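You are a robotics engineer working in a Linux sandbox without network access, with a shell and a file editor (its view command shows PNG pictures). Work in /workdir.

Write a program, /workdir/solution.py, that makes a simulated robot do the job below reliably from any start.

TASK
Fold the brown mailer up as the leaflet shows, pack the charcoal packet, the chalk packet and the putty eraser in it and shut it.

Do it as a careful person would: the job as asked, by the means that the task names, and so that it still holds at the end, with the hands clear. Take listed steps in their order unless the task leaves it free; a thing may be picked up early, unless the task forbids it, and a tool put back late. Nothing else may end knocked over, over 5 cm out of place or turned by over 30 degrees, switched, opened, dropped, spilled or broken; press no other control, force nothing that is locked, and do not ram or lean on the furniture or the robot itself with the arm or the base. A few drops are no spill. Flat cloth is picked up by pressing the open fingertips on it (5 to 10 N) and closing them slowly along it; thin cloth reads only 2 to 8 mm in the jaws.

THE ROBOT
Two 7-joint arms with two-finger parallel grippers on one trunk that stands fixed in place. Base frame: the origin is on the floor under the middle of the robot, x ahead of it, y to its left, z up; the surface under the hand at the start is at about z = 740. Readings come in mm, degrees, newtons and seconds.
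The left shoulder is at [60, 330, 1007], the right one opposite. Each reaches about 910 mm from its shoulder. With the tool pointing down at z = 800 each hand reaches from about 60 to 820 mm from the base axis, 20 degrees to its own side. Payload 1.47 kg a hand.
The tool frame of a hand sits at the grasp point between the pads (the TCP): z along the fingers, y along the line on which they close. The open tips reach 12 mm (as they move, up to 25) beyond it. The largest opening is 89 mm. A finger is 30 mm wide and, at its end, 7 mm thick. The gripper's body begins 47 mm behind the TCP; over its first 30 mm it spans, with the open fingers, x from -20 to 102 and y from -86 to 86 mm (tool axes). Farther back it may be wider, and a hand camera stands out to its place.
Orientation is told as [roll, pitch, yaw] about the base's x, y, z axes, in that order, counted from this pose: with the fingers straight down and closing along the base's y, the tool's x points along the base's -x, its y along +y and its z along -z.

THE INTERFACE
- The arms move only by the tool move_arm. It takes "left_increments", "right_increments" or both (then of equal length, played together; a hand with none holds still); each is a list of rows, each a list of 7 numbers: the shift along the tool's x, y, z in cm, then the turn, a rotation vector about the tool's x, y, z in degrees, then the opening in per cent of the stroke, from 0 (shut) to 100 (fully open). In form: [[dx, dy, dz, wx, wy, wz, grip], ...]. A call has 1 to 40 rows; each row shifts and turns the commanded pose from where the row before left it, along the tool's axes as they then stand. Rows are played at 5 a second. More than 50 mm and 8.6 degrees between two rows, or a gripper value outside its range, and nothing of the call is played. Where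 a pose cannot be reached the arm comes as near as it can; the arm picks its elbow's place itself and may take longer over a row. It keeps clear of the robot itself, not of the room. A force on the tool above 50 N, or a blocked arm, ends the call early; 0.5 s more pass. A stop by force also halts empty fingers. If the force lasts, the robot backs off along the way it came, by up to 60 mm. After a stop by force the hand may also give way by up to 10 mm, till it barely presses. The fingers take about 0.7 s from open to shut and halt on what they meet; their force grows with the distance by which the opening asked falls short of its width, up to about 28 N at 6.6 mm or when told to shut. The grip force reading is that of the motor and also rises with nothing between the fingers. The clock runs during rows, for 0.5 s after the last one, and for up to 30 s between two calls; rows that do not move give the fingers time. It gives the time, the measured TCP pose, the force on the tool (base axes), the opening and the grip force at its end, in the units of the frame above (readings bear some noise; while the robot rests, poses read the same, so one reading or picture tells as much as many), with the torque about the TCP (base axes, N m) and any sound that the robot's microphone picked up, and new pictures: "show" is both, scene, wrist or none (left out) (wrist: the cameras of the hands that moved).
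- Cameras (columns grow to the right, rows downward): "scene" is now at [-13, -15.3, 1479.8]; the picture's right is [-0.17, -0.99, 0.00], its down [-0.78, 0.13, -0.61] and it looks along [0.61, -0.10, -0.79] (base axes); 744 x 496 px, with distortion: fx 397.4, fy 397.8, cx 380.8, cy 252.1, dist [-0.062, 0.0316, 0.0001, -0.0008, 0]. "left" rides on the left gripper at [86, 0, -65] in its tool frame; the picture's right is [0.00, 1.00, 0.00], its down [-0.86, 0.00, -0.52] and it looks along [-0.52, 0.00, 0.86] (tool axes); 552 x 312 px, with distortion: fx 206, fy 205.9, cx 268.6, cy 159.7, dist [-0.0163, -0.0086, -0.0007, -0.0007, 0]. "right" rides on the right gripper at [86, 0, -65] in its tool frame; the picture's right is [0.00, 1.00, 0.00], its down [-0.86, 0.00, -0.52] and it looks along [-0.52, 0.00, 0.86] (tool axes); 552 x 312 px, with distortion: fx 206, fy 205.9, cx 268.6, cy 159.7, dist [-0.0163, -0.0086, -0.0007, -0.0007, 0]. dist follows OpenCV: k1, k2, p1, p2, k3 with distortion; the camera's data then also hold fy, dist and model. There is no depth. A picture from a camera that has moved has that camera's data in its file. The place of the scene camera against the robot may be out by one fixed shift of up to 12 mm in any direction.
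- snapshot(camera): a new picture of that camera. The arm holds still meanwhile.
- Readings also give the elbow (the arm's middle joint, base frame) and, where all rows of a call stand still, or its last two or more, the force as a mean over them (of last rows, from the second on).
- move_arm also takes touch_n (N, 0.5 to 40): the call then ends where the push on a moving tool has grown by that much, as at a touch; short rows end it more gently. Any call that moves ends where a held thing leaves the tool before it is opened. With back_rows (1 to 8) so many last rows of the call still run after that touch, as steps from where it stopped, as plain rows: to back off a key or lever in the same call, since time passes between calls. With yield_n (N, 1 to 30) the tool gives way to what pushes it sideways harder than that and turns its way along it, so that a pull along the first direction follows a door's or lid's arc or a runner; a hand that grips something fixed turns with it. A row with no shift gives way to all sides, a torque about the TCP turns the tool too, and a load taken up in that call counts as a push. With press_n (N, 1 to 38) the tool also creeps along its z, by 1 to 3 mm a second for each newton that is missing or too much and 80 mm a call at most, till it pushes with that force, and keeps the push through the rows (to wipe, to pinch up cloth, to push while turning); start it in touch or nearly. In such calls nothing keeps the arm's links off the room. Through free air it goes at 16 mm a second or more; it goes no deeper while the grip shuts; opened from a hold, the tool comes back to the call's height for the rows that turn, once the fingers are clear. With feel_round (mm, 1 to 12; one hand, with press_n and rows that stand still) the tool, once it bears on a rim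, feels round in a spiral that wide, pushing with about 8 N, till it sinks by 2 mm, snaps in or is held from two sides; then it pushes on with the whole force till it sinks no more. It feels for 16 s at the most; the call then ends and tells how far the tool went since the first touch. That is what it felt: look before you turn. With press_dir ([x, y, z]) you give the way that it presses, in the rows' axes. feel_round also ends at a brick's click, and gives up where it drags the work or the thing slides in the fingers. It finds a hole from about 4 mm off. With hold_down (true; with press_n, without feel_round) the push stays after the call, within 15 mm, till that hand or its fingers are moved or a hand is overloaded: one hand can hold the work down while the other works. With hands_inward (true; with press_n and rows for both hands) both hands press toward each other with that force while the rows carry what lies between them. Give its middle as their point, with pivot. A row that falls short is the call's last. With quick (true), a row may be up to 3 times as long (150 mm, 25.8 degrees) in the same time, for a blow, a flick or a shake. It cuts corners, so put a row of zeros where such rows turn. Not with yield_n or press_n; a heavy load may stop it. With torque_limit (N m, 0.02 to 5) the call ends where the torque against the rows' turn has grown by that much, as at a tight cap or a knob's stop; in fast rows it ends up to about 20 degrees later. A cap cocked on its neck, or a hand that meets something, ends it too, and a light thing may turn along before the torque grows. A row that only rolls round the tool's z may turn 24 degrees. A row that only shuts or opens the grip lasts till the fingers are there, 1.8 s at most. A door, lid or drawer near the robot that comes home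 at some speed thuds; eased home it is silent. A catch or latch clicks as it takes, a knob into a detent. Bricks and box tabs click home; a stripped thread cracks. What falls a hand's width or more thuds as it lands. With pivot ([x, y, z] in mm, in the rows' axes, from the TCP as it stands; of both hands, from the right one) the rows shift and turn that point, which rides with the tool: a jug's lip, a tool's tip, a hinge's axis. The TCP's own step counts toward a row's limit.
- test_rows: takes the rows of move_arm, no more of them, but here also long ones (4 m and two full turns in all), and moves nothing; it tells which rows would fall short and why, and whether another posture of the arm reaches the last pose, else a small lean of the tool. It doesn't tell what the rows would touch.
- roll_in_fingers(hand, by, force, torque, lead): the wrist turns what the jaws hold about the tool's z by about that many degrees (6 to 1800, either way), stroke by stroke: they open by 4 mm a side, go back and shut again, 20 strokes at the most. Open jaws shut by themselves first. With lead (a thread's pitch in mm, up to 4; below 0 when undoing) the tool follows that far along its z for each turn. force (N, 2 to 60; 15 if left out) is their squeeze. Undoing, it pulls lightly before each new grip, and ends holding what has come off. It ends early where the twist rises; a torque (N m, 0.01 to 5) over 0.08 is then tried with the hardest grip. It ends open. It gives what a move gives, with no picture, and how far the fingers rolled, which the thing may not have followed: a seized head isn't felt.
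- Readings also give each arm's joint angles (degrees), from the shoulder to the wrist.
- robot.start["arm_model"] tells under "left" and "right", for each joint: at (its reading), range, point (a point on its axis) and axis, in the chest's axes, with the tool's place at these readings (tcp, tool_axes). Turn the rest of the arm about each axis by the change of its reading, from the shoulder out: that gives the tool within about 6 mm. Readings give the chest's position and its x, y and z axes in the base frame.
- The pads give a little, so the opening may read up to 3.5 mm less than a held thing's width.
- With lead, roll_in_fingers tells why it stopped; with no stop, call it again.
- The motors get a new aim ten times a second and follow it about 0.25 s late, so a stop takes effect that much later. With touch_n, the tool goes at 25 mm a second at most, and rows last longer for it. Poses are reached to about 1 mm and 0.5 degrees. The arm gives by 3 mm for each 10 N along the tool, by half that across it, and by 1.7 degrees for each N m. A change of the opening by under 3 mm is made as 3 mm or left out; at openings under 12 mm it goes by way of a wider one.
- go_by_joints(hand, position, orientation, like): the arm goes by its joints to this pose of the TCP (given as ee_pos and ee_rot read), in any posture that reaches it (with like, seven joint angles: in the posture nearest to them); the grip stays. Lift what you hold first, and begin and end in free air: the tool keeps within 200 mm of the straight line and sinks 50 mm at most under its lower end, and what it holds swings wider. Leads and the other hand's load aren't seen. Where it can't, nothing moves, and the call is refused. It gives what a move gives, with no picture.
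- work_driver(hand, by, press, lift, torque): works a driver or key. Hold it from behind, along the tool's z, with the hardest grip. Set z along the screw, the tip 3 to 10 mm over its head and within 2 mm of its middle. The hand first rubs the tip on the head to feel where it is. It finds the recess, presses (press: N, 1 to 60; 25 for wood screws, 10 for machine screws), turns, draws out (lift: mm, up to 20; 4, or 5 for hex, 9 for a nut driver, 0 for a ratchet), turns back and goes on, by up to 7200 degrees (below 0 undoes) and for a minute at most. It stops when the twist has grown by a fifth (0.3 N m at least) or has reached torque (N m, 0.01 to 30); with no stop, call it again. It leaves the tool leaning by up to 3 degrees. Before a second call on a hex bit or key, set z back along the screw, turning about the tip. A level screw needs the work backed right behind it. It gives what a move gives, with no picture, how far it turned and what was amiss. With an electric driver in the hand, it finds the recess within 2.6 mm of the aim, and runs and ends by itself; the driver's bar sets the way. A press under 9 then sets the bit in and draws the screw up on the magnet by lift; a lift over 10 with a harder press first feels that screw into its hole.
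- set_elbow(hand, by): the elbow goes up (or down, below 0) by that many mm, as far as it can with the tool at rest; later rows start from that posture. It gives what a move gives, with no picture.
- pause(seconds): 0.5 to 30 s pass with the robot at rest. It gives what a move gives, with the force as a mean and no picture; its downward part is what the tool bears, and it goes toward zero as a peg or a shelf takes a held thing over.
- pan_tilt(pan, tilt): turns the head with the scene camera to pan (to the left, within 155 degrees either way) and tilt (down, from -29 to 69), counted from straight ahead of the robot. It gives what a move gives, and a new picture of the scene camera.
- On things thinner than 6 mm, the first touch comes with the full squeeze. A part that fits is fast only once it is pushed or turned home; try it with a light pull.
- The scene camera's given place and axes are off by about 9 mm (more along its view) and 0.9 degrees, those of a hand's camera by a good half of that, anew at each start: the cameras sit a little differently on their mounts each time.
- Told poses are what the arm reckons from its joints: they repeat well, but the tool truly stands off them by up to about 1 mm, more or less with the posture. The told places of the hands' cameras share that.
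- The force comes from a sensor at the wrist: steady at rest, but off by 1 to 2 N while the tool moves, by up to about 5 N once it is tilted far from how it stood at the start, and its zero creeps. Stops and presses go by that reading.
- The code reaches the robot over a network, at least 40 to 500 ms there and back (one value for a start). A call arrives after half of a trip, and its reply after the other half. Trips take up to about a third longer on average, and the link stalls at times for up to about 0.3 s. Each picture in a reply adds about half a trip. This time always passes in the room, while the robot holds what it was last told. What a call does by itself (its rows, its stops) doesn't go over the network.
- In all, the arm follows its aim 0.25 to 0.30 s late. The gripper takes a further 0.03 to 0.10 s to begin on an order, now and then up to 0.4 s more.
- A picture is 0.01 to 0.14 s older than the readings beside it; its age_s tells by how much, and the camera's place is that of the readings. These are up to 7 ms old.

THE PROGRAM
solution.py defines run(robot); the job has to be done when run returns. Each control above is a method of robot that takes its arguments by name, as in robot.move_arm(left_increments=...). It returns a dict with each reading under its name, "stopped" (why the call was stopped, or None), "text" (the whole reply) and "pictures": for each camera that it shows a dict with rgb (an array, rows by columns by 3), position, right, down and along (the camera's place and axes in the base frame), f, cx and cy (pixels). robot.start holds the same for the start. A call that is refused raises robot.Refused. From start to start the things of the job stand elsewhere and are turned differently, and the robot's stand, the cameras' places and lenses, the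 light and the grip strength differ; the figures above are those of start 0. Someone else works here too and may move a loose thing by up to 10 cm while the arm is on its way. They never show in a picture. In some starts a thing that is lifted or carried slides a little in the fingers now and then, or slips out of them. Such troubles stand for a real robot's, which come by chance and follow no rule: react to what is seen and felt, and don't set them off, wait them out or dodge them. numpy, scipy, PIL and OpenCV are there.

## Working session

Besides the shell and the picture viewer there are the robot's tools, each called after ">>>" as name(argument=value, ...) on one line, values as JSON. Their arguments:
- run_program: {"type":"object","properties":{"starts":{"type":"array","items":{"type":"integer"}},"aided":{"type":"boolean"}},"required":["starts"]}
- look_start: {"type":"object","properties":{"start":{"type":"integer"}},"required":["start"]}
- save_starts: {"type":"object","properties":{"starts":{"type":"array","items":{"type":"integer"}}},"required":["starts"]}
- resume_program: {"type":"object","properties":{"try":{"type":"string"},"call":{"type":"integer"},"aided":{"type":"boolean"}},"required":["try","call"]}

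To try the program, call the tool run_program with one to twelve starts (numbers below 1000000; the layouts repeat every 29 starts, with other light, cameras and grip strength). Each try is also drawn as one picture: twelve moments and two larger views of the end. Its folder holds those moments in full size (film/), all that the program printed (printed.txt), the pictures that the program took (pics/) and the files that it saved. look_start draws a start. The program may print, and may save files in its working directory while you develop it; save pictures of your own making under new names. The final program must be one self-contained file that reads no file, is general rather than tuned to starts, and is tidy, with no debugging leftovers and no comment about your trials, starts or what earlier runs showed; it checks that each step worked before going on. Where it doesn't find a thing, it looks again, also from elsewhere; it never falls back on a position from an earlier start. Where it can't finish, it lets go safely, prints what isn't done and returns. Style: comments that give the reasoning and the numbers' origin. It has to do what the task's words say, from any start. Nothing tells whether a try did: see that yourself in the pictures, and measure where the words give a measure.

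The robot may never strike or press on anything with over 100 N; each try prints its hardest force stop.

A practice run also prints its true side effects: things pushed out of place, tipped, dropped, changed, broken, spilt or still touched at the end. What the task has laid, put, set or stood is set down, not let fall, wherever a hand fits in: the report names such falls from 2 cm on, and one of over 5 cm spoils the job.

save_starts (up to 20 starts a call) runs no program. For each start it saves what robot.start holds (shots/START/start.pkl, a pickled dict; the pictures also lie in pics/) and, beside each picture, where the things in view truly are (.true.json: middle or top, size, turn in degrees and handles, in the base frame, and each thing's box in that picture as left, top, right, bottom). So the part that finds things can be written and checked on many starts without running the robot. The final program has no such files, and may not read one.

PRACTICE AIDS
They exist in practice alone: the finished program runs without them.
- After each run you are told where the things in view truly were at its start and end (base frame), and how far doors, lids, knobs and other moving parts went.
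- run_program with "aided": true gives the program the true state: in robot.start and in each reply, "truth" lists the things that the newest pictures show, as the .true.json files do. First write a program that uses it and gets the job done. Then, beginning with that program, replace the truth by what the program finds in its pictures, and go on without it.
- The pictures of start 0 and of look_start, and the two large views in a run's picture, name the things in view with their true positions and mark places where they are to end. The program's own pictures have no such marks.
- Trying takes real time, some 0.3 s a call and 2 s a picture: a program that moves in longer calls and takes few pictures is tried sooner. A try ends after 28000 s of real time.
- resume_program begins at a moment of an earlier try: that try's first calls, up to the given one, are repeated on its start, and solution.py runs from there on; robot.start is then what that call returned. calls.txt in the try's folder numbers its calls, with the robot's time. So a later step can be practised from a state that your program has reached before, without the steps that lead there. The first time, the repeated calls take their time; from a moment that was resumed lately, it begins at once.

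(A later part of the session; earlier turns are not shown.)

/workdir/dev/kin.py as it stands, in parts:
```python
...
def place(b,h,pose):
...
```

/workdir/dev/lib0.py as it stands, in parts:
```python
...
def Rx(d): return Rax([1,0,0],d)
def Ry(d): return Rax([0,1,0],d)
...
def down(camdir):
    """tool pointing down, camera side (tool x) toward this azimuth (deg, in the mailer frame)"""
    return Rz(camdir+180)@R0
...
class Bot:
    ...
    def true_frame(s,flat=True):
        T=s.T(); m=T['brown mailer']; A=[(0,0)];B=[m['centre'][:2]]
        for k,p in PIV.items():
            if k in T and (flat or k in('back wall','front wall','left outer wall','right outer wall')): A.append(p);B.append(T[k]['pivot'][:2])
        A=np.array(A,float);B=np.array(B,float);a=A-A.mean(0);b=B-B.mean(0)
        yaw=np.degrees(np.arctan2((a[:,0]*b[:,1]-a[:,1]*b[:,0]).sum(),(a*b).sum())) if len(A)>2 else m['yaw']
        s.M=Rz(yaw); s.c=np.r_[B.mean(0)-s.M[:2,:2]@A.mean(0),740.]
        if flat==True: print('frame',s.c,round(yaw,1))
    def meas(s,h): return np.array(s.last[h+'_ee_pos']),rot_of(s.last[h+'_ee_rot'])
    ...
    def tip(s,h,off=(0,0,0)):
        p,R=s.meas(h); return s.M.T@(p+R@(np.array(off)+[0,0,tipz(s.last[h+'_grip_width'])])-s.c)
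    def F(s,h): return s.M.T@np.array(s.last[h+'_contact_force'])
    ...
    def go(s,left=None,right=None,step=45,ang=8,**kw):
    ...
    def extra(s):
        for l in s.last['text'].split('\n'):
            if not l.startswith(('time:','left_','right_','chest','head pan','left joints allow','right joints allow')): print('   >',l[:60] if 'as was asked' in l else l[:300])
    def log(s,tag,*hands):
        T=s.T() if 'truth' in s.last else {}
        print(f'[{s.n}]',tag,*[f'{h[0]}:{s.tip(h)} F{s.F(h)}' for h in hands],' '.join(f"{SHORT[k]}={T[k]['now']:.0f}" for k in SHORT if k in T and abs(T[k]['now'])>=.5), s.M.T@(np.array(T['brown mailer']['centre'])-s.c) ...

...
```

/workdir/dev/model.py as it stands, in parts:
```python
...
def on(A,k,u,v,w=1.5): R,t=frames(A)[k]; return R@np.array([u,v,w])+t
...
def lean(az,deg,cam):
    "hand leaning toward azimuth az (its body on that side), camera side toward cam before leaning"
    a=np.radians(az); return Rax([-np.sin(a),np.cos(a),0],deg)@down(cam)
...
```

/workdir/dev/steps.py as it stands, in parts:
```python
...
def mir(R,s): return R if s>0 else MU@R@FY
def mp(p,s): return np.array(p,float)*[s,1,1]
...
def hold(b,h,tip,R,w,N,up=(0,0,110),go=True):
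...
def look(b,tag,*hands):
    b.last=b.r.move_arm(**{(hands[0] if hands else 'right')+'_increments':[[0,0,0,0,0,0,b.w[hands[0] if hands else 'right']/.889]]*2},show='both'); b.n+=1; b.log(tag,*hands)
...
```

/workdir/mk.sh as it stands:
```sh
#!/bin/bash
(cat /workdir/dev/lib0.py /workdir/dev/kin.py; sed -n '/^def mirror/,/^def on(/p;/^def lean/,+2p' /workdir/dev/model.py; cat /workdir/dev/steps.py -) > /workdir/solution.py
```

View /tmp/a.png

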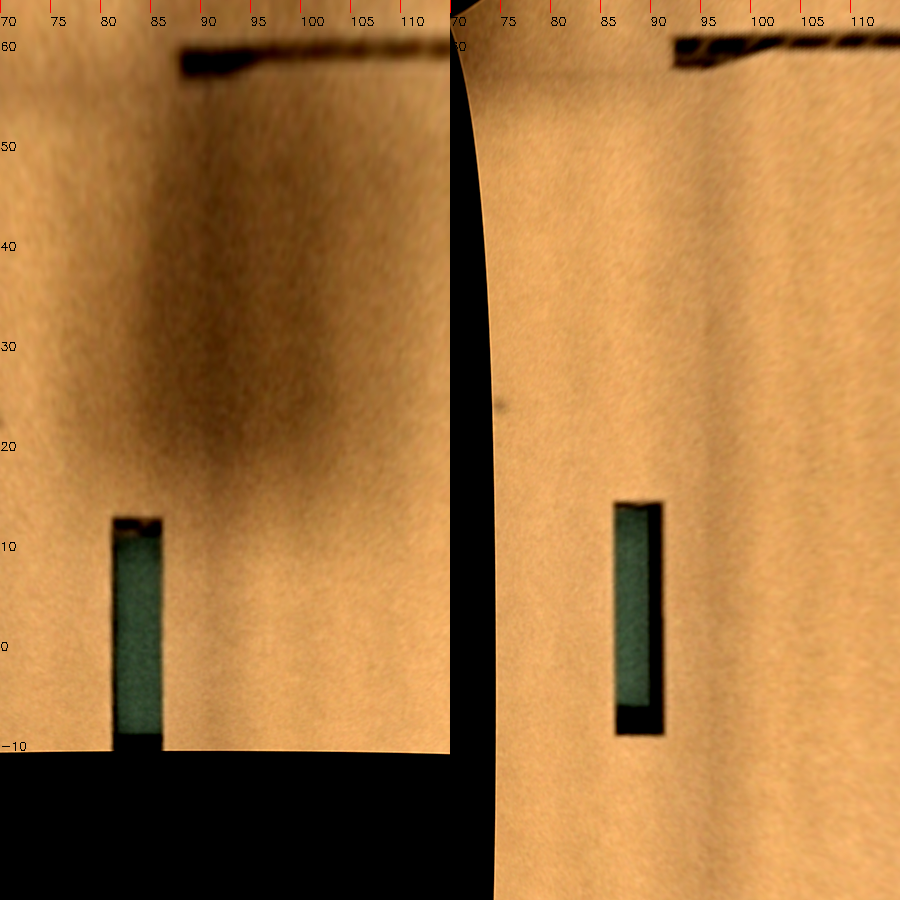

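```bash
cd /workdir && ./mk.sh <<'E'
def run(robot):
    b=Bot(robot); b.true_frame()
    hold(b,'left',(-30,0,3),lean(180,30,180),0,25)
    b.true_frame()
    h='right'; R=lean(0,45,0); off=(12,0,0)
    P=lambda u,w,v=0:b.P([u,v,w],R,0,off)
    place(b,h,P(78,100))
    b.go(right=[P(78,20),P(78,6)],step=20)
    for v in (0,25):
        b.go(right=P(78,8,v)); b.go(right=P(78,-1,v),step=2)
        for u in range(78,98):
            b.go(right=P(u,-1,v)); print(u,b.tip(h,off),b.F(h))
        b.go(right=P(u,8,v))
    b.log('',h)
    R=Ry(4)@down(-90); off=(0,-44.4,0); P=lambda u,w,v=0:b.P([u,v,w],R,88.9,off)
    b.go(right=b.P([150,0,100],lean(0,45,0),0)); place(b,h,P(262,120))
    for v in (0,35):
        b.go(right=[P(252,20,v),P(252,1.2,v)],step=20)
        for u in (249,247,245,243,241): b.go(right=P(u,1.2,v)); print(v,b.tip(h,off),b.F(h))
        b.go(right=P(252,1.2,v))
    b.log('',h)
E
```

```text
(no output)
```

>>> run_program(starts=[27], aided=true)

```text
start 27: the program ran to its end; ended at 95 s after 71 calls; force stops 0; side effects: mailer is still touched; picture: runs/045_start27/film.png
truly, at the start (base frame, mm): brown mailer middle [489.0, 147.0, 741.0], turned -90.0 degrees; charcoal packet middle [591.0, -275.0, 757.0], turned -101.0 degrees; brown mailer inside top [493.0, 147.0, 743.0], turned -90.0 degrees; chalk packet middle [507.0, -254.0, 757.0], turned -104.0 degrees; putty eraser middle [428.0, -234.0, 757.0], turned -107.0 degrees; brown mailer back wall middle [577.0, 147.0, 741.0], turned to -0.0 degrees (shut 90.0, open 0.0); brown mailer left back ear middle [575.0, 260.0, 741.0], turned to 0.0 degrees (shut 90.0, open 0.0); brown mailer left outer wall middle [489.0, 277.0, 741.0], turned to -0.0 degrees (shut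 90.0, open 0.0); brown mailer lid middle [663.0, 147.0, 741.0], turned to -0.0 degrees (shut 90.0, open 0.0); brown mailer left lid wing middle [662.0, 256.0, 741.0], turned to 0.0 degrees (shut 90.0, open 0.0); brown mailer left wall top middle [489.0, 317.0, 741.0], turned to 0.0 degrees (shut 90.0, open 0.0); brown mailer front wall middle [401.0, 147.0, 741.0], turned to -0.0 degrees (shut 90.0, open 0.0); brown mailer right back ear middle [575.0, 35.0, 741.0], turned to 0.0 degrees (shut 90.0, open 0.0); brown mailer left front ear middle [402.0, 260.0, 741.0], turned to -0.0 degrees (shut 90.0, open 0.0); brown mailer right outer wall middle [488.0, 17.0, 741.0], turned to -0.0 degrees (shut 90.0, open 0.0); brown mailer left inner wall middle [489.0, 356.0, 741.0], turned to 0.0 degrees (shut 90.0, open 0.0)
truly, at the end (base frame, mm): brown mailer middle [489.0, 148.0, 741.0], turned -90.0 degrees; charcoal packet middle [591.0, -275.0, 757.0], turned -101.0 degrees; brown mailer inside top [493.0, 148.0, 743.0], turned -90.0 degrees; chalk packet middle [507.0, -254.0, 757.0], turned -104.0 degrees; putty eraser middle [428.0, -234.0, 757.0], turned -107.0 degrees; brown mailer right inner wall middle [489.0, -61.0, 742.0], turned to 0.0 degrees (shut 90.0, open 0.0); brown mailer right wall top middle [489.0, -22.0, 742.0], turned to 0.0 degrees (shut 90.0, open 0.0); brown mailer right outer wall middle [489.0, 18.0, 742.0], turned to 0.1 degrees (shut 90.0, open 0.0); brown mailer left outer wall middle [489.0, 278.0, 742.0], turned to 0.0 degrees (shut 90.0, open 0.0); brown mailer front wall middle [401.0, 148.0, 742.0], turned to 0.0 degrees (shut 90.0, open 0.0); brown mailer back wall middle [577.0, 148.0, 741.0], turned to 0.0 degrees (shut 90.0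, open 0.0); brown mailer right back ear middle [575.0, 35.0, 742.0], turned to 0.0 degrees (shut 90.0, open 0.0); brown mailer left front ear middle [402.0, 261.0, 742.0], turned to 0.0 degrees (shut 90.0, open 0.0); brown mailer left back ear middle [575.0, 261.0, 742.0], turned to 0.0 degrees (shut 90.0, open 0.0); brown mailer left wall top middle [489.0, 318.0, 742.0], turned to -0.0 degrees (shut 90.0, open 0.0); brown mailer right front ear middle [402.0, 35.0, 742.0], turned to 0.0 degrees (shut 90.0, open 0.0)
truly, parts that move: brown mailer back wall turns from 90 (shut) to 0 (open) degrees: -0 at the start, -0 to -0 on the way, 0 at the end; brown mailer left back ear turns from 90 (shut) to 0 (open) degrees: 0 at the start, 0 to 0 on the way, 0 at the end; brown mailer left outer wall turns from 90 (shut) to 0 (open) degrees: -0 at the start, -0 to -0 on the way, 0 at the end; brown mailer lid turns from 90 (shut) to 0 (open) degrees: -0 at the start, -0 to -0 on the way, -0 at the end; brown mailer left lid wing turns from 90 (shut) to 0 (open) degrees: 0 at the start, 0 to 0 on the way, 0 at the end; brown mailer left wall top turns from 90 (shut) to 0 (open) degrees: 0 at the start, 0 to 0 on the way, -0 at the end; brown mailer front wall turns from 90 (shut) to 0 (open) degrees: -0 at the start, -0 to -0 on the way, 0 at the end; brown mailer right back ear turns from 90 (shut) to 0 (open) degrees: 0 at the start, 0 to 0 on the way, 0 at the end
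frame [488.7 147.2 740. ] -90.1
hold left [-30.1  -0.7   9.7] [ 1.6  0.4 24.6]
frame [488.8 147.2 740. ] -90.1
78 [77.5  0.7  5. ] [ 3.9 -2.7 10.5]
79 [77.6  0.8  5. ] [ 2.  -2.3  9.9]
80 [77.5  0.8  4.9] [ 0.6 -2.1 10.6]
81 [77.6  0.8  4.9] [ 0.6 -2.1 10.7]
82 [77.5  0.8  5. ] [-2.2 -0.9  8.2]
83 [77.6  0.8  5. ] [-3.6 -0.6  9. ]
84 [78.8  0.7  5.2] [-4.4 -0.4  8.5]
85 [79.5  0.8  5.1] [-4.6 -0.1  8.7]
86 [80.2  0.6  5.1] [-4.5 -0.   8.5]
87 [81.3  0.7  5.2] [-4.3  0.1  8.7]
88 [84.9  0.4  2.6] [-1.7 -0.4  6.3]
89 [84.9  0.4  2.6] [-3.6  0.7  4.9]
90 [84.9  0.4  2.6] [-5.6  1.3  4.1]
91 [85.2  0.1  3. ] [-6.8  1.3  4.1]
92 [85.3  0.1  3. ] [-8.5  0.9  4.7]
93 [85.7 -0.1  3.4] [-9.3  0.6  5. ]
94 [86.2 -0.2  3.8] [-9.6  0.6  4.9]
95 [86.5 -0.7  4.3] [-11.3   1.3   4.2]
96 [86.6 -0.8  4.2] [-12.1   1.6   4.8]
97 [87.3 -0.8  4.7] [-13.2   1.5   4.5]
78 [77.4 24.9  5. ] [ 4.9 -4.9 12.2]
79 [77.4 24.9  5. ] [ 3.  -4.1 11.7]
80 [77.4 24.9  5. ] [ 1.  -3.3 11.1]
81 [77.4 25.   5. ] [-1.2 -2.6 10.3]
82 [77.4 25.   5. ] [-3.3 -1.7  9.4]
83 [77.6 24.9  5.2] [-4.7 -1.2  9.1]
84 [78.  25.   5.1] [-4.6 -1.1  9.1]
85 [79.6 25.2  5.3] [-4.7 -0.9  9.1]
86 [80.2 25.3  5.2] [-4.7 -0.   9. ]
87 [81.6 25.3  5.2] [-4.6 -0.   8.8]
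88 [82.  25.3  5.1] [-4.6 -1.   9. ]
89 [83.2 25.1  5.1] [-4.7 -0.2  8.9]
90 [83.5 25.1  5. ] [-4.7 -1.1  9. ]
91 [85.3 25.4  5.2] [-4.7 -0.3  8.7]
92 [86.4 25.4  5.2] [-4.6 -0.2  8.8]
93 [87.5 25.4  5.4] [-4.9 -0.3  8.6]
94 [87.7 25.4  5.3] [-6.   0.1  8.3]
95 [88.8 25.4  5.5] [-4.9 -0.8  9.2]
96 [90.2 25.6  5.2] [-4.6 -0.4  8.6]
97 [91.2 25.4  5.1] [-4.7 -0.1  8.6]
[54]  r:[87.8 24.8 15.8] F[ 0.5 -0.3  0.2]  [0.2 0.2 1. ]
0 [250.   -0.4   1.5] [-0.1 -0.1  0.2]
0 [247.9  -0.8   1.3] [0.2 0.  0.1]
0 [247.1  -0.9   0.9] [ 3.4 -0.4  0.8]
0 [247.1  -1.    0.9] [ 7.  -1.2  2.4]
0 [246.6  -0.6   0.8] [ 8.2 -1.6  1.5]
35 [249.4  34.5   1.5] [0.1 0.  0.2]
35 [247.7  34.3   1.1] [-0.   0.2  0.5]
35 [245.8  33.9   1.5] [ 0.  -0.1  0.2]
35 [243.7  34.6   1.5] [ 0.  -0.1  0. ]
35 [243.4  34.6   1.3] [ 3.  -0.4  0. ]
[71]  r:[208.4  34.    4.1] F[-0.1  0.1  0.1]  [-0.8  0.2  1. ]
```

```bash
cd /workdir && head -30 runs/045_start27/printed.txt
```

```text
frame [488.7 147.2 740. ] -90.1
hold left [-30.1  -0.7   9.7] [ 1.6  0.4 24.6]
frame [488.8 147.2 740. ] -90.1
78 [77.5  0.7  5. ] [ 3.9 -2.7 10.5]
79 [77.6  0.8  5. ] [ 2.  -2.3  9.9]
80 [77.5  0.8  4.9] [ 0.6 -2.1 10.6]
81 [77.6  0.8  4.9] [ 0.6 -2.1 10.7]
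82 [77.5  0.8  5. ] [-2.2 -0.9  8.2]
83 [77.6  0.8  5. ] [-3.6 -0.6  9. ]
84 [78.8  0.7  5.2] [-4.4 -0.4  8.5]
85 [79.5  0.8  5.1] [-4.6 -0.1  8.7]
86 [80.2  0.6  5.1] [-4.5 -0.   8.5]
87 [81.3  0.7  5.2] [-4.3  0.1  8.7]
88 [84.9  0.4  2.6] [-1.7 -0.4  6.3]
89 [84.9  0.4  2.6] [-3.6  0.7  4.9]
90 [84.9  0.4  2.6] [-5.6  1.3  4.1]
91 [85.2  0.1  3. ] [-6.8  1.3  4.1]
92 [85.3  0.1  3. ] [-8.5  0.9  4.7]
93 [85.7 -0.1  3.4] [-9.3  0.6  5. ]
94 [86.2 -0.2  3.8] [-9.6  0.6  4.9]
95 [86.5 -0.7  4.3] [-11.3   1.3   4.2]
96 [86.6 -0.8  4.2] [-12.1   1.6   4.8]
97 [87.3 -0.8  4.7] [-13.2   1.5   4.5]
78 [77.4 24.9  5. ] [ 4.9 -4.9 12.2]
79 [77.4 24.9  5. ] [ 3.  -4.1 11.7]
80 [77.4 24.9  5. ] [ 1.  -3.3 11.1]
81 [77.4 25.   5. ] [-1.2 -2.6 10.3]
82 [77.4 25.   5. ] [-3.3 -1.7  9.4]
83 [77.6 24.9  5.2] [-4.7 -1.2  9.1]
84 [78.  25.   5.1] [-4.6 -1.1  9.1]
```

```bash
cd /workdir
sed -i "s/{SHORT\[k\]}={T\[k\]\['now'\]:.0f}/{SHORT[k]}={T[k]['now']:.{1 if k.endswith(('top','inner wall')) else 0}f}/" dev/lib0.py && ./mk.sh <<'E'
def run(robot):
    b=Bot(robot); b.w=dict(left=0,right=0); look(b,'start','right','left'); b.true_frame(False)
    h='right'; R=Rx(15)@down(-90); P=lambda w,o,uo=95.5:b.P([uo-o/2,2,w],R,o)
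    L=lambda:look(b,f'{b.last["right_grip_width"]}',h)
    b.go(right=P(23,34),step=2); L()
    for w in (19,15,11,8,5,2,-1):
        b.go(right=P(w,34),step=2); L()
        if b.F(h)[2]>27: break
    b.go(right=P(22,34),step=2); L()
    for o in (24,16,12,0):
        b.go(right=P(23,o,95.5 if o else 90),step=1); L()
    b.go(right=P(23,30,105),step=2); L()
E
```

```text
(no output)
```

>>> resume_program(try="runs/038_start27", call=147, aided=true)

```text
start 27: the program ran to its end; ended at 437 s after 31 calls; force stops 0; side effects: mailer left front ear is still touched; mailer left back ear is still touched; mailer right inner is still touched; picture: runs/046_start27/film.png
truly, at the start (base frame, mm): brown mailer middle [489.0, 147.0, 741.0], turned -90.0 degrees; charcoal packet middle [591.0, -275.0, 757.0], turned -101.0 degrees; brown mailer inside top [493.0, 147.0, 743.0], turned -90.0 degrees; chalk packet middle [507.0, -254.0, 757.0], turned -104.0 degrees; putty eraser middle [428.0, -234.0, 757.0], turned -107.0 degrees; brown mailer back wall middle [577.0, 147.0, 741.0], turned to -0.0 degrees (shut 90.0, open 0.0); brown mailer left back ear middle [575.0, 260.0, 741.0], turned to 0.0 degrees (shut 90.0, open 0.0); brown mailer left outer wall middle [489.0, 277.0, 741.0], turned to -0.0 degrees (shut 90.0, open 0.0); brown mailer lid middle [663.0, 147.0, 741.0], turned to -0.0 degrees (shut 90.0, open 0.0); brown mailer left lid wing middle [662.0, 256.0, 741.0], turned to 0.0 degrees (shut 90.0, open 0.0); brown mailer left wall top middle [489.0, 317.0, 741.0], turned to 0.0 degrees (shut 90.0, open 0.0); brown mailer front wall middle [401.0, 147.0, 741.0], turned to -0.0 degrees (shut 90.0, open 0.0); brown mailer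 right back ear middle [575.0, 35.0, 741.0], turned to 0.0 degrees (shut 90.0, open 0.0); brown mailer left front ear middle [402.0, 260.0, 741.0], turned to -0.0 degrees (shut 90.0, open 0.0); brown mailer right outer wall middle [488.0, 17.0, 741.0], turned to -0.0 degrees (shut 90.0, open 0.0); brown mailer left inner wall middle [489.0, 356.0, 741.0], turned to 0.0 degrees (shut 90.0, open 0.0)
truly, at the end (base frame, mm): brown mailer middle [471.0, 147.0, 741.0], turned -87.0 degrees; charcoal packet middle [591.0, -275.0, 757.0], turned -101.0 degrees; brown mailer inside top [475.0, 148.0, 743.0], turned -87.0 degrees; chalk packet middle [507.0, -254.0, 757.0], turned -104.0 degrees; putty eraser middle [428.0, -234.0, 757.0], turned -107.0 degrees; brown mailer right inner wall middle [475.0, 68.0, 783.0], turned to 105.6 degrees (shut 90.0, open 0.0); brown mailer right outer wall middle [476.0, 54.0, 778.0], turned to 89.3 degrees (shut 90.0, open 0.0); brown mailer right front ear middle [447.0, 56.0, 776.0], turned to 89.4 degrees (shut 90.0, open 0.0); brown mailer left front ear middle [439.0, 236.0, 776.0], turned to 89.8 degrees (shut 90.0, open 0.0); brown mailer left back ear middle [497.0, 239.0, 777.0], turned to 89.8 degrees (shut 90.0, open 0.0); brown mailer right wall top middle [475.0, 57.0, 816.0], turned to 61.4 degrees (shut 90.0, open 0.0); brown mailer right back ear middle [505.0, 59.0, 777.0], turned to 89.4 degrees (shut 90.0, open 0.0); brown mailer left outer wall middle [465.0, 277.0, 742.0], turned to 0.6 degrees (shut 90.0, open 0.0); brown mailer left wall top middle [463.0, 317.0, 742.0], turned to 0.3 degrees (shut 90.0, open 0.0); brown mailer front wall middle [420.0, 145.0, 778.0], turned to 90.7 degrees (shut 90.0, open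 0.0); brown mailer right lid wing middle [531.0, 41.0, 863.0], turned to 0.1 degrees (shut 90.0, open 0.0)
truly, parts that move: brown mailer back wall turns from 90 (shut) to 0 (open) degrees: -0 at the start, -0 to 88.8 on the way, 88.4 at the end; brown mailer left back ear turns from 90 (shut) to 0 (open) degrees: 0 at the start, 0 to 91.3 on the way, 89.8 at the end; brown mailer left outer wall turns from 90 (shut) to 0 (open) degrees: -0 at the start, -0 to 0.8 on the way, 0.6 at the end; brown mailer lid turns from 90 (shut) to 0 (open) degrees: -0 at the start, -0 to -0 on the way, -0 at the end; brown mailer left lid wing turns from 90 (shut) to 0 (open) degrees: 0 at the start, 0 to 0.1 on the way, 0.1 at the end; brown mailer left wall top turns from 90 (shut) to 0 (open) degrees: 0 at the start, 0 to 0.3 on the way, 0.3 at the end; brown mailer front wall turns from 90 (shut) to 0 (open) degrees: -0 at the start, -0 to 91.3 on the way, 90.7 at the end; brown mailer right back ear turns from 90 (shut) to 0 (open) degrees: 0 at the start, 0 to 89.4 on the way, 89.4 at the end
[1] start r:[476.4  57.6 763.4] F[0.2 0.  5.3] l:[469.2 237.  747.9] F[-4.2  3.4 21.4] B=88 F=91 LO=0 RO=90 LBe=91 LFe=91 RFe=90 RT=60.3 RI=119.3 [471. 148. 741.]
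[3] 34.5 r:[79.1  1.7 20.4] F[-0.2  0.   0.6] B=88 F=91 LO=0 RO=90 LBe=91 LFe=91 RFe=90 RT=46.2 RI=111.2 [0.2 0.4 1. ]
[5] 34.5 r:[78.9  2.  18.8] F[ 1.4 -1.2  5.2] B=88 F=91 LO=0 RO=90 LBe=91 LFe=91 RFe=90 RT=46.1 RI=111.8 [0.2 0.4 1. ]
[7] 34.5 r:[78.2  2.  18.2] F[ 2.3 -1.7 10.6] B=88 F=91 LO=0 RO=90 LBe=91 LFe=91 RFe=90 RT=49.2 RI=108.5 [0.2 0.4 1. ]
[9] 34.7 r:[78.   2.1 17.2] F[ 4.2 -3.3 16.8] B=89 F=91 LO=0 RO=90 LBe=91 LFe=91 RFe=90 RT=56.2 RI=101.5 [0.2 0.4 1. ]
[11] 35.2 r:[77.7  2.4 16.2] F[ 4.7 -3.1 20. ] B=89 F=91 LO=0 RO=90 LFe=91 RFe=90 RT=67.4 RI=90.4 [0.2 0.4 1. ]
   resume 2 stopped in row 2 (right hand): the held thing left the tool;
[14] 35.6 r:[77.   3.4 16.2] F[ 5.3 -1.5 21.5] B=89 F=91 LO=0 RO=90 LFe=91 RFe=90 RT=70.6 RI=87.0 [0.3 1.4 2. ]
   resume 2 stopped in row 2 (right hand): the held thing left the tool;
OFF right 12.8 0.6
[17] 36.1 r:[76.7  3.8 14.6] F[ 7.7 -3.7 26. ] B=89 F=91 LO=0 RO=89 LFe=91 RFe=89 RT=86.0 RI=80.6 [-0.8  0.4  2. ]
OFF right 15.7 0.6
[19] 36.1 r:[76.5  3.7 14.3] F[ 9.4 -5.  30.9] B=88 F=91 LO=0 RO=90 LFe=91 RFe=90 RT=86.3 RI=79.8 [-0.8  0.4  1. ]
[21] 34.0 r:[78.3  2.3 20.5] F[ 1.8 -0.1 -0.8] B=88 F=91 LO=1 RO=89 LBe=91 LFe=91 RFe=89 RT=59.5 RI=98.9 [0.2 0.4 2. ]
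[23] 24.8 r:[82.4  2.6 21.3] F[ 2.2 -0.2 -1. ] B=88 F=91 LO=1 RO=90 LBe=91 LFe=91 RFe=90 RT=60.1 RI=105.5 [0.2 0.4 3. ]
[25] 15.6 r:[87.   2.6 21.4] F[ 2.5 -0.1  0.4] B=88 F=91 LO=1 RO=90 LBe=91 LFe=91 RFe=90 RT=62.3 RI=111.5 [0.2 0.4 3. ]
[27] 10.8 r:[89.   2.5 21.5] F[ 2.6 -0.1  0.4] B=88 F=91 LO=1 RO=90 LBe=91 LFe=91 RFe=90 RT=63.6 RI=114.5 [-0.8  0.4  3. ]
[29] 9.2 r:[90.   2.9 20.4] F[2.6 0.2 0.4] B=88 F=91 LO=1 RO=90 LBe=91 LFe=91 RFe=90 RT=64.9 RI=114.9 [-0.8  0.4  2. ]
[31] 30.4 r:[88.7  2.9 21.4] F[-0.4 -0.3  0.6] F=91 LO=1 RO=89 LBe=90 RBe=89 LFe=90 RFe=89 RT=61.4 RI=105.6 [1.2 0.3 1. ]
```

```bash
cd /workdir && ./mk.sh <<'E'
def run(robot):
    b=Bot(robot); b.w=dict(left=0,right=0); look(b,'start','right','left'); b.true_frame(False)
    h='right'; L=lambda:look(b,f'{b.last["right_grip_width"]}',h)
    def P(w,o,uc,lam=0):
        R=Ry(lam)@Rx(15)@down(-90); return b.P([uc,-14,w+60],R,o,(0,0,-62))
    b.go(right=P(23,24,90),step=2); L()
    b.go(right=P(20,24,95),step=2); L()
    for w in (12,6,1):
        b.go(right=P(w,24,96),step=2); L()
    for lam in (-2,-4,-6,-8):
        b.go(right=P(1,24,96,lam),ang=1); L()
    b.go(right=P(14,24,96,lam),step=2); L()
    b.go(right=[P(22,30,92),P(22,50,92)],step=2); L()
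E
```

```text
(no output)
```

>>> resume_program(try="runs/038_start27", call=147, aided=true)

```text
start 27: the program ran to its end; ended at 421 s after 23 calls; force stops 0; side effects: mailer left front ear is still touched; mailer left back ear is still touched; mailer right roll is still touched; mailer right inner is still touched; picture: runs/047_start27/film.png
truly, at the start (base frame, mm): brown mailer middle [489.0, 147.0, 741.0], turned -90.0 degrees; charcoal packet middle [591.0, -275.0, 757.0], turned -101.0 degrees; brown mailer inside top [493.0, 147.0, 743.0], turned -90.0 degrees; chalk packet middle [507.0, -254.0, 757.0], turned -104.0 degrees; putty eraser middle [428.0, -234.0, 757.0], turned -107.0 degrees; brown mailer back wall middle [577.0, 147.0, 741.0], turned to -0.0 degrees (shut 90.0, open 0.0); brown mailer left back ear middle [575.0, 260.0, 741.0], turned to 0.0 degrees (shut 90.0, open 0.0); brown mailer left outer wall middle [489.0, 277.0, 741.0], turned to -0.0 degrees (shut 90.0, open 0.0); brown mailer lid middle [663.0, 147.0, 741.0], turned to -0.0 degrees (shut 90.0, open 0.0); brown mailer left lid wing middle [662.0, 256.0, 741.0], turned to 0.0 degrees (shut 90.0, open 0.0); brown mailer left wall top middle [489.0, 317.0, 741.0], turned to 0.0 degrees (shut 90.0, open 0.0); brown mailer front wall middle [401.0, 147.0, 741.0], turned to -0.0 degrees (shut 90.0, open 0.0); brown mailer right back ear middle [575.0, 35.0, 741.0], turned to 0.0 degrees (shut 90.0, open 0.0); brown mailer left front ear middle [402.0, 260.0, 741.0], turned to -0.0 degrees (shut 90.0, open 0.0); brown mailer right outer wall middle [488.0, 17.0, 741.0], turned to -0.0 degrees (shut 90.0, open 0.0); brown mailer left inner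 wall middle [489.0, 356.0, 741.0], turned to 0.0 degrees (shut 90.0, open 0.0)
truly, at the end (base frame, mm): brown mailer middle [471.0, 147.0, 741.0], turned -88.0 degrees; charcoal packet middle [591.0, -275.0, 757.0], turned -101.0 degrees; brown mailer inside top [475.0, 147.0, 743.0], turned -88.0 degrees; chalk packet middle [507.0, -254.0, 757.0], turned -104.0 degrees; putty eraser middle [428.0, -234.0, 757.0], turned -107.0 degrees; brown mailer right outer wall middle [474.0, 53.0, 778.0], turned to 89.2 degrees (shut 90.0, open 0.0); brown mailer right inner wall middle [474.0, 70.0, 785.0], turned to 106.9 degrees (shut 90.0, open 0.0); brown mailer right front ear middle [446.0, 56.0, 776.0], turned to 89.4 degrees (shut 90.0, open 0.0); brown mailer left front ear middle [439.0, 235.0, 776.0], turned to 90.8 degrees (shut 90.0, open 0.0); brown mailer left back ear middle [496.0, 237.0, 776.0], turned to 90.6 degrees (shut 90.0, open 0.0); brown mailer right wall top middle [474.0, 55.0, 817.0], turned to 55.0 degrees (shut 90.0, open 0.0); brown mailer left outer wall middle [466.0, 277.0, 742.0], turned to 0.5 degrees (shut 90.0, open 0.0); brown mailer left wall top middle [464.0, 317.0, 742.0], turned to 0.3 degrees (shut 90.0, open 0.0); brown mailer right lid wing middle [526.0, 40.0, 863.0], turned to 0.1 degrees (shut 90.0, open 0.0); brown mailer front wall middle [420.0, 145.0, 778.0], turned to 91.2 degrees (shut 90.0, open 0.0); brown mailer back wall middle [522.0, 149.0, 778.0], turned to 90.1 degrees (shut 90.0, open 0.0)
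truly, parts that move: brown mailer back wall turns from 90 (shut) to 0 (open) degrees: -0 at the start, -0 to 90.1 on the way, 90.1 at the end; brown mailer left back ear turns from 90 (shut) to 0 (open) degrees: 0 at the start, 0 to 91.3 on the way, 90.6 at the end; brown mailer left outer wall turns from 90 (shut) to 0 (open) degrees: -0 at the start, -0 to 0.5 on the way, 0.5 at the end; brown mailer lid turns from 90 (shut) to 0 (open) degrees: -0 at the start, -0 to -0 on the way, -0 at the end; brown mailer left lid wing turns from 90 (shut) to 0 (open) degrees: 0 at the start, 0 to 0.1 on the way, 0.1 at the end; brown mailer left wall top turns from 90 (shut) to 0 (open) degrees: 0 at the start, 0 to 0.3 on the way, 0.3 at the end; brown mailer front wall turns from 90 (shut) to 0 (open) degrees: -0 at the start, -0 to 91.2 on the way, 91.2 at the end; brown mailer right back ear turns from 90 (shut) to 0 (open) degrees: 0 at the start, 0 to 0 on the way, 0 at the end
[1] start r:[476.4  57.6 763.4] F[0.2 0.  5.3] l:[469.2 237.  747.9] F[-4.2  3.4 21.4] B=88 F=91 LO=0 RO=90 LBe=91 LFe=91 RFe=90 RT=60.3 RI=119.3 [471. 148. 741.]
[3] 23.9 r:[91.   1.4 19.6] F[-0.5 -0.6  0.2] B=88 F=91 LO=0 RO=90 LBe=91 LFe=91 RFe=90 RT=53.6 RI=119.0 [0.2 0.4 1. ]
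[5] 23.9 r:[94.8  2.  17.9] F[-2.6  0.8  2. ] B=88 F=91 LO=0 RO=90 LBe=91 LFe=91 RFe=90 RT=53.8 RI=122.3 [0.2 0.4 1. ]
[7] 23.7 r:[94.1  1.6 16.4] F[ 0.4 -1.2 13.3] B=88 F=91 LO=0 RO=90 LBe=91 LFe=91 RFe=90 RT=57.9 RI=118.1 [0.2 0.4 1. ]
[9] 23.7 r:[93.4  1.4 14.8] F[ 2.7 -2.3 21.5] B=89 F=91 LO=0 RO=90 LBe=91 LFe=91 RFe=90 RT=70.3 RI=105.8 [0.2 0.4 1. ]
OFF right 13.6 1.7
[11] 23.7 r:[92.5  1.3 14.3] F[ 5.8 -5.4 30.3] B=89 F=91 LO=0 RO=90 LFe=91 RFe=90 RT=70.8 RI=105.3 [0.2 0.4 1. ]
OFF right 14.0 2.2
[13] 24.4 r:[93.6  1.2 14.5] F[ 6.4 -5.7 30.8] B=89 F=91 LO=0 RO=90 LBe=91 LFe=91 RFe=90 RT=70.1 RI=106.0 [0.2 0.4 1. ]
OFF right 14.5 2.6
[15] 25.5 r:[94.6  1.5 15. ] F[ 4.6 -4.8 29.8] B=89 F=91 LO=0 RO=90 LBe=91 LFe=91 RFe=90 RT=69.7 RI=106.8 [0.2 0.4 1. ]
OFF right 14.9 2.8
[17] 25.3 r:[96.9  1.7 15.4] F[ 3.8 -3.6 29.2] B=90 F=91 LO=0 RO=90 LBe=91 LFe=91 RFe=90 RT=69.4 RI=109.2 [0.2 0.4 1. ]
OFF right 14.9 2.8
[19] 24.4 r:[98.5  1.7 15.5] F[ 3.6 -4.2 29.6] B=90 F=91 LO=0 RO=90 LFe=91 RFe=90 RT=70.0 RI=110.0 [0.2 0.4 1. ]
[21] 26.0 r:[100.1   0.6  16.3] F[-5.4 -0.1  6. ] B=90 F=91 LO=0 RO=90 LFe=91 RFe=90 RT=68.8 RI=111.3 [1.2 0.3 1. ]
[23] 49.7 r:[92.9  1.7 19.8] F[ 0.3 -2.   3. ] B=90 F=91 LO=0 RO=89 LBe=91 LFe=91 RFe=89 RT=55.0 RI=106.9 [1.2 0.3 1. ]
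```

```bash
cd /workdir
sed -n '/^def run/,$p' runs/036_start27/solution.py; cut -c1-190 runs/036_start27/printed.txt; head -3 runs/036_start27/calls.txt; sed -n '86,120p' runs/036_start27/calls.txt | tr '\n' ';'
```

```text
def run(robot):
    b=Bot(robot); b.w=dict(left=0,right=0); look(b,'start','right','left'); b.true_frame(False)
    A=dict(F=81,B=76); back_ear(b,1,A); front_ear(b,1,A,(72,29)); b.log('','left'); b.true_frame(False)
    away(b,'right',(20,0,70))
    side_lift(b,1); b.log('','left'); b.true_frame(False); side_raise(b,1); side_roll(b,1); b.log('','left')
[1] start r:[478.2  -2.2 904.1] F[-0.2 -0.2  0. ] l:[470.1 233.5 758.3] F[-2.9 -1.8 17.9] B=76 F=81 Lid=1 LBe=86 LFe=86 [472. 141. 742.]
[5] ear B r:[68.  26.6 35.5] F[ 1.7 -0.8  0.7] B=77 F=82 LO=1 LBe=88 RBe=141 LFe=88 [-3.   0.1  2. ]
[7] rest r:[199.3  27.2 135.5] F[ 0.4 -0.6  0. ] B=78 F=83 LO=1 Lid=1 LBe=88 LFe=88 [-3.   0.1  2. ]
[11] ear F r:[ 72.  -30.7  50.5] F[0.3 0.9 0.5] B=79 F=84 LO=1 LBe=91 RBe=81 LFe=90 RFe=144 [-7.   0.3  1. ]
[13] rest r:[149.8 -24.8  80.5] F[-0.1 -0.2  0.1] B=80 F=84 LO=1 LBe=90 RBe=81 LFe=90 RFe=84 [-7.   0.3  1. ]
[13]  l:[-96.1   3.7  15.2] F[-1.   0.9  8.4] B=80 F=84 LO=1 LBe=90 RBe=81 LFe=90 RFe=84 [-7.   0.3  1. ]
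0.7430227508825737 [ 0.6 -0.9  4.4]
[20] lifted r:[163.7   1.   68.6] F[ 4.7 -1.4  5.9] F=85 LO=1 LBe=91 RBe=81 LFe=92 RFe=84 RT=10 RI=50 [-2.4 -0.5  1. ]
[22] rest r:[211.9   0.2  65.7] F[-0.1 -0.2  0.2] B=81 F=85 LO=1 LBe=91 LFe=91 RT=-0 RI=23 [-2.4 -0.5  1. ]
[22]  l:[-90.6   2.1  14.5] F[-2.8  0.1  8. ] B=81 F=85 LO=1 LBe=91 LFe=91 RT=-0 RI=23 [-2.4 -0.5  1. ]
[24] under r:[237.6   1.4   5.9] F[ 7.3 -1.2 12. ] B=81 F=86 LO=0 RO=1 LBe=91 LFe=91 RT=2 RI=25 [ 0.6 -0.4  1. ]
[26] raised r:[ 78.9  -0.2 118.6] F[ 0.9 -0.1  0.6] F=86 LO=0 RO=85 LBe=90 RBe=88 LFe=91 RFe=89 RT=7 RI=35 [ 1.6 -0.5  1. ]
[28] level r:[49.2 -1.3 83.7] F[-0.1 -1.3  2.1] LO=0 RO=90 Lid=1 LBe=90 RBe=90 LFe=90 RFe=90 RT=20 RI=75 [ 1.6 -0.5  1. ]
[30] open r:[82.5  0.6 85.6] F[ 0.1 -0.6  1.3] F=86 LO=0 RO=40 LBe=90 RBe=81 LFe=90 RFe=84 RT=16 RI=89 [ 1.6 -0.5  1. ]
[33] 20 w=51.3 g=10.1 r:[71.1  0.8 76.7] F[10.5 -5.9 25.2] LO=0 RO=52 Lid=1 LBe=90 RBe=124 LFe=90 RFe=125 RT=16 RI=103 [ 1.6 -0.5  1. ]
1 1.6 s move_arm
2 4.2 s go_by_joints
3 6.0 s move_arm
86 260.2 s move_arm;87 262.1 s move_arm;88 263.3 s move_arm;89 264.7 s move_arm;90 269.0 s go_by_joints;91 271.2 s move_arm;92 275.5 s move_arm;93 277.5 s move_arm;94 283.4 s pause;95 287.0 s move_arm;96 288.2 s move_arm;97 290.8 s go_by_joints;98 292.3 s move_arm;99 295.6 s move_arm;100 296.8 s move_arm;101 302.7 s pause;102 305.4 s move_arm;103 306.6 s move_arm;104 308.2 s move_arm;105 309.8 s move_arm;106 315.8 s go_by_joints;107 317.7 s move_arm;108 318.9 s move_arm;109 325.2 s move_arm;110 326.4 s move_arm;111 327.8 s move_arm;112 328.9 s move_arm;113 332.7 s move_arm;114 333.8 s move_arm;115 338.8 s move_arm;116 339.9 s move_arm;117 342.1 s move_arm;118 343.2 s move_arm;119 345.4 s move_arm;120 346.5 s move_arm;
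```

```bash
cd /workdir && ./mk.sh <<'E'
def run(robot):
    b=Bot(robot); b.w=dict(left=0,right=0); look(b,'start','right','left'); b.true_frame(False)
    s=1; h='right'; P=lambda t,a:b.P(mp(t,s),mir(Rx(15)@Ry(a)@down(-90),s),0,(0,s*6,0))
    place(b,h,P([290,0,100],45)); b.go(right=P([280,0,14],45),step=20)
    p,Q=b.meas('left'); p0=p-[0,0,4]
    b.go(left=(p+[0,0,50],Q,0),step=10); look(b,'up','left')
    b.go(right=P([230,0,14],45),step=15)
    b.go(left=(p0,Q,0),step=8); look(b,'down','left','right')
    pt=lambda o,t,i,r:on(dict(RO=o,RT=t,RI=i),'RI',173+r,0,0)
    for o in (20,40,60,80,90):
        b.go(right=P(pt(o,5,5,np.interp(o,[20,60,90],[55,50,25])),np.interp(o,[30,60,90],[45,35,20])),step=10); look(b,f'{o}',h)
    for t in (20,35,50):
        b.go(right=P(pt(90,t,10,25),30),step=4); look(b,f't{t}',h)
E
```

```text
(no output)
```

>>> resume_program(try="runs/036_start27", call=105, aided=true)

```text
start 27: the program ran to its end; ended at 352 s after 24 calls; force stops 1, the hardest at 62 N; side effects: mailer left front ear is still touched; mailer left back ear is still touched; picture: runs/048_start27/film.png
truly, at the start (base frame, mm): brown mailer middle [489.0, 147.0, 741.0], turned -90.0 degrees; charcoal packet middle [591.0, -275.0, 757.0], turned -101.0 degrees; brown mailer inside top [493.0, 147.0, 743.0], turned -90.0 degrees; chalk packet middle [507.0, -254.0, 757.0], turned -104.0 degrees; putty eraser middle [428.0, -234.0, 757.0], turned -107.0 degrees; brown mailer back wall middle [577.0, 147.0, 741.0], turned to -0.0 degrees (shut 90.0, open 0.0); brown mailer left back ear middle [575.0, 260.0, 741.0], turned to 0.0 degrees (shut 90.0, open 0.0); brown mailer left outer wall middle [489.0, 277.0, 741.0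], turned to -0.0 degrees (shut 90.0, open 0.0); brown mailer lid middle [663.0, 147.0, 741.0], turned to -0.0 degrees (shut 90.0, open 0.0); brown mailer left lid wing middle [662.0, 256.0, 741.0], turned to 0.0 degrees (shut 90.0, open 0.0); brown mailer left wall top middle [489.0, 317.0, 741.0], turned to 0.0 degrees (shut 90.0, open 0.0); brown mailer front wall middle [401.0, 147.0, 741.0], turned to -0.0 degrees (shut 90.0, open 0.0); brown mailer right back ear middle [575.0, 35.0, 741.0], turned to 0.0 degrees (shut 90.0, open 0.0); brown mailer left front ear middle [402.0, 260.0, 741.0], turned to -0.0 degrees (shut 90.0, open 0.0); brown mailer right outer wall middle [488.0, 17.0, 741.0], turned to -0.0 degrees (shut 90.0, open 0.0); brown mailer left inner wall middle [489.0, 356.0, 741.0], turned to 0.0 degrees (shut 90.0, open 0.0)
truly, at the end (base frame, mm): brown mailer middle [469.0, 148.0, 741.0], turned -87.0 degrees; brown mailer inside top [473.0, 148.0, 743.0], turned -87.0 degrees; chalk packet middle [512.0, -249.0, 757.0], turned -105.0 degrees; putty eraser middle [433.0, -227.0, 757.0], turned -108.0 degrees; brown mailer left front ear middle [438.0, 236.0, 776.0], turned to 90.3 degrees (shut 90.0, open 0.0); brown mailer left back ear middle [495.0, 239.0, 778.0], turned to 90.2 degrees (shut 90.0, open 0.0); brown mailer left outer wall middle [463.0, 278.0, 742.0], turned to 0.4 degrees (shut 90.0, open 0.0); brown mailer right lid wing middle [531.0, 42.0, 863.0], turned to 0.1 degrees (shut 90.0, open 0.0); brown mailer right front ear middle [446.0, 54.0, 776.0], turned to 84.3 degrees (shut 90.0, open 0.0); brown mailer right back ear middle [504.0, 56.0, 778.0], turned to 80.8 degrees (shut 90.0, open 0.0); brown mailer left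 wall top middle [461.0, 317.0, 742.0], turned to 0.3 degrees (shut 90.0, open 0.0); brown mailer front wall middle [419.0, 145.0, 778.0], turned to 92.0 degrees (shut 90.0, open 0.0); brown mailer lid middle [526.0, 150.0, 864.0], turned to 0.6 degrees (shut 90.0, open 0.0); brown mailer back wall middle [523.0, 150.0, 778.0], turned to 87.3 degrees (shut 90.0, open 0.0); brown mailer left lid wing middle [521.0, 259.0, 863.0], turned to 0.1 degrees (shut 90.0, open 0.0); brown mailer right outer wall middle [476.0, 18.0, 742.0], turned to 0.0 degrees (shut 90.0, open 0.0)
truly, parts that move: brown mailer back wall turns from 90 (shut) to 0 (open) degrees: -0 at the start, -0 to 87.3 on the way, 87.3 at the end; brown mailer left back ear turns from 90 (shut) to 0 (open) degrees: 0 at the start, 0 to 90.7 on the way, 90.2 at the end; brown mailer left outer wall turns from 90 (shut) to 0 (open) degrees: -0 at the start, -0 to 0.6 on the way, 0.4 at the end; brown mailer lid turns from 90 (shut) to 0 (open) degrees: -0 at the start, -0 to 0.7 on the way, 0.6 at the end; brown mailer left lid wing turns from 90 (shut) to 0 (open) degrees: 0 at the start, 0 to 0.1 on the way, 0.1 at the end; brown mailer left wall top turns from 90 (shut) to 0 (open) degrees: 0 at the start, 0 to 0.3 on the way, 0.3 at the end; brown mailer front wall turns from 90 (shut) to 0 (open) degrees: -0 at the start, -0 to 92 on the way, 92 at the end; brown mailer right back ear turns from 90 (shut) to 0 (open) degrees: 0 at the start, -1.2 to 141 on the way, 80.8 at the end
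[1] start r:[455.6 -30.5 890.6] F[0.  0.2 0. ] l:[470.4 237.  755.2] F[0.6 1.  8.6] B=80 F=84 LO=1 Lid=1 LBe=90 LFe=90 RFe=84 [472. 148. 741.]
OFF right 18.9 1.7
[5] up l:[-90.3  -0.3  61. ] F[ 0.   0.2 -0.4] B=80 F=85 LO=1 LBe=90 LFe=90 [-0.4 -2.6 48. ]
   > stops so far: 1, the hardest at 62 N
   > stopped in row 2 (right hand): the force on the tool passed its limit at 62 N (the readings are from after the stop); the commanded pose is now the measured one
   > stops so far: 1, the hardest at 62 N
[8] down l:[-89.2   0.7  10.6] F[-1.1 -2.2 12.7] r:[280.2   8.4  27.9] F[-0.  -0.5  3.4] B=85 F=90 LBe=91 LFe=91 [-0.4 -2.6  1. ]
   > stops so far: 1, the hardest at 62 N
[10] 20 r:[220.6   0.5  50.1] F[ 0.3 -0.5  0.2] B=85 F=90 LBe=91 LFe=91 [-0.4 -2.6  1. ]
   > stops so far: 1, the hardest at 62 N
[12] 40 r:[193.1   0.7  87.5] F[ 0.4 -0.4  0.1] B=86 F=90 LBe=90 LFe=91 [-0.4 -2.6  1. ]
   > stops so far: 1, the hardest at 62 N
[14] 60 r:[155.8   0.8 112.6] F[ 0.3 -0.3  0.2] B=86 F=90 LBe=90 RBe=81 LFe=90 RFe=84 [-0.4 -2.6  1. ]
   > stops so far: 1, the hardest at 62 N
[16] 80 r:[113.4  -0.  108.6] F[ 0.1 -0.5  0.2] B=86 F=91 LBe=90 RBe=81 LFe=90 RFe=84 [-0.4 -2.6  1. ]
   > stops so far: 1, the hardest at 62 N
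[18] 90 r:[ 95.6   0.3 102.6] F[ 0.2 -0.3  0.2] B=87 F=92 Lid=1 LBe=90 RBe=81 LFe=90 RFe=84 [-0.4 -2.6  1. ]
   > stops so far: 1, the hardest at 62 N
[20] t20 r:[84.8  0.7 99.2] F[ 0.2 -0.5  0.3] B=87 F=92 Lid=1 LBe=90 RBe=81 LFe=90 RFe=84 [-0.4 -2.6  1. ]
   > stops so far: 1, the hardest at 62 N
[22] t35 r:[77.5  0.5 94.3] F[ 0.4 -0.4  0.2] B=87 F=92 Lid=1 LBe=90 RBe=81 LFe=90 RFe=84 [-0.4 -2.6  1. ]
   > stops so far: 1, the hardest at 62 N
[24] t50 r:[72.6  0.7 87.6] F[ 0.5 -0.4  0.2] B=87 F=92 Lid=1 LBe=90 RBe=81 LFe=90 RFe=84 [-0.4 -2.6  1. ]
```

```bash
cd /workdir && sed -i "s/'left joints allow','right joints allow')/'left joints allow','right joints allow','stops so far')/" dev/lib0.py && ./mk.sh <<'E'
def run(robot):
    b=Bot(robot); b.w=dict(left=0,right=0); look(b,'start','right','left'); b.true_frame(False)
    s=1; h='right'; P=lambda t,a:b.P(mp(t,s),mir(Rx(15)@Ry(a)@down(-90),s),0,(0,s*6,0))
    place(b,h,P([280,0,100],45))
    p,Q=b.meas('left'); p0=p-[0,0,4]
    b.go(left=(p+[0,0,70],Q,0),right=P([275,0,48],45),step=10); look(b,'up','left')
    b.go(right=P([222,0,48],45),step=15)
    b.go(left=(p0,Q,0),step=8); look(b,'down','left','right')
    pt=lambda o,t,i,r:on(dict(RO=o,RT=t,RI=i),'RI',173+r,0,0)
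    for o in (40,60,80,90):
        b.go(right=P(pt(o,5,5,np.interp(o,[20,60,90],[55,50,25])),np.interp(o,[30,60,90],[45,35,20])),step=10); look(b,f'{o}',h)
    for t in (20,35,50):
        b.go(right=P(pt(90,t,10,25),30),step=4); look(b,f't{t}',h)
E
```

```text
(no output)
```

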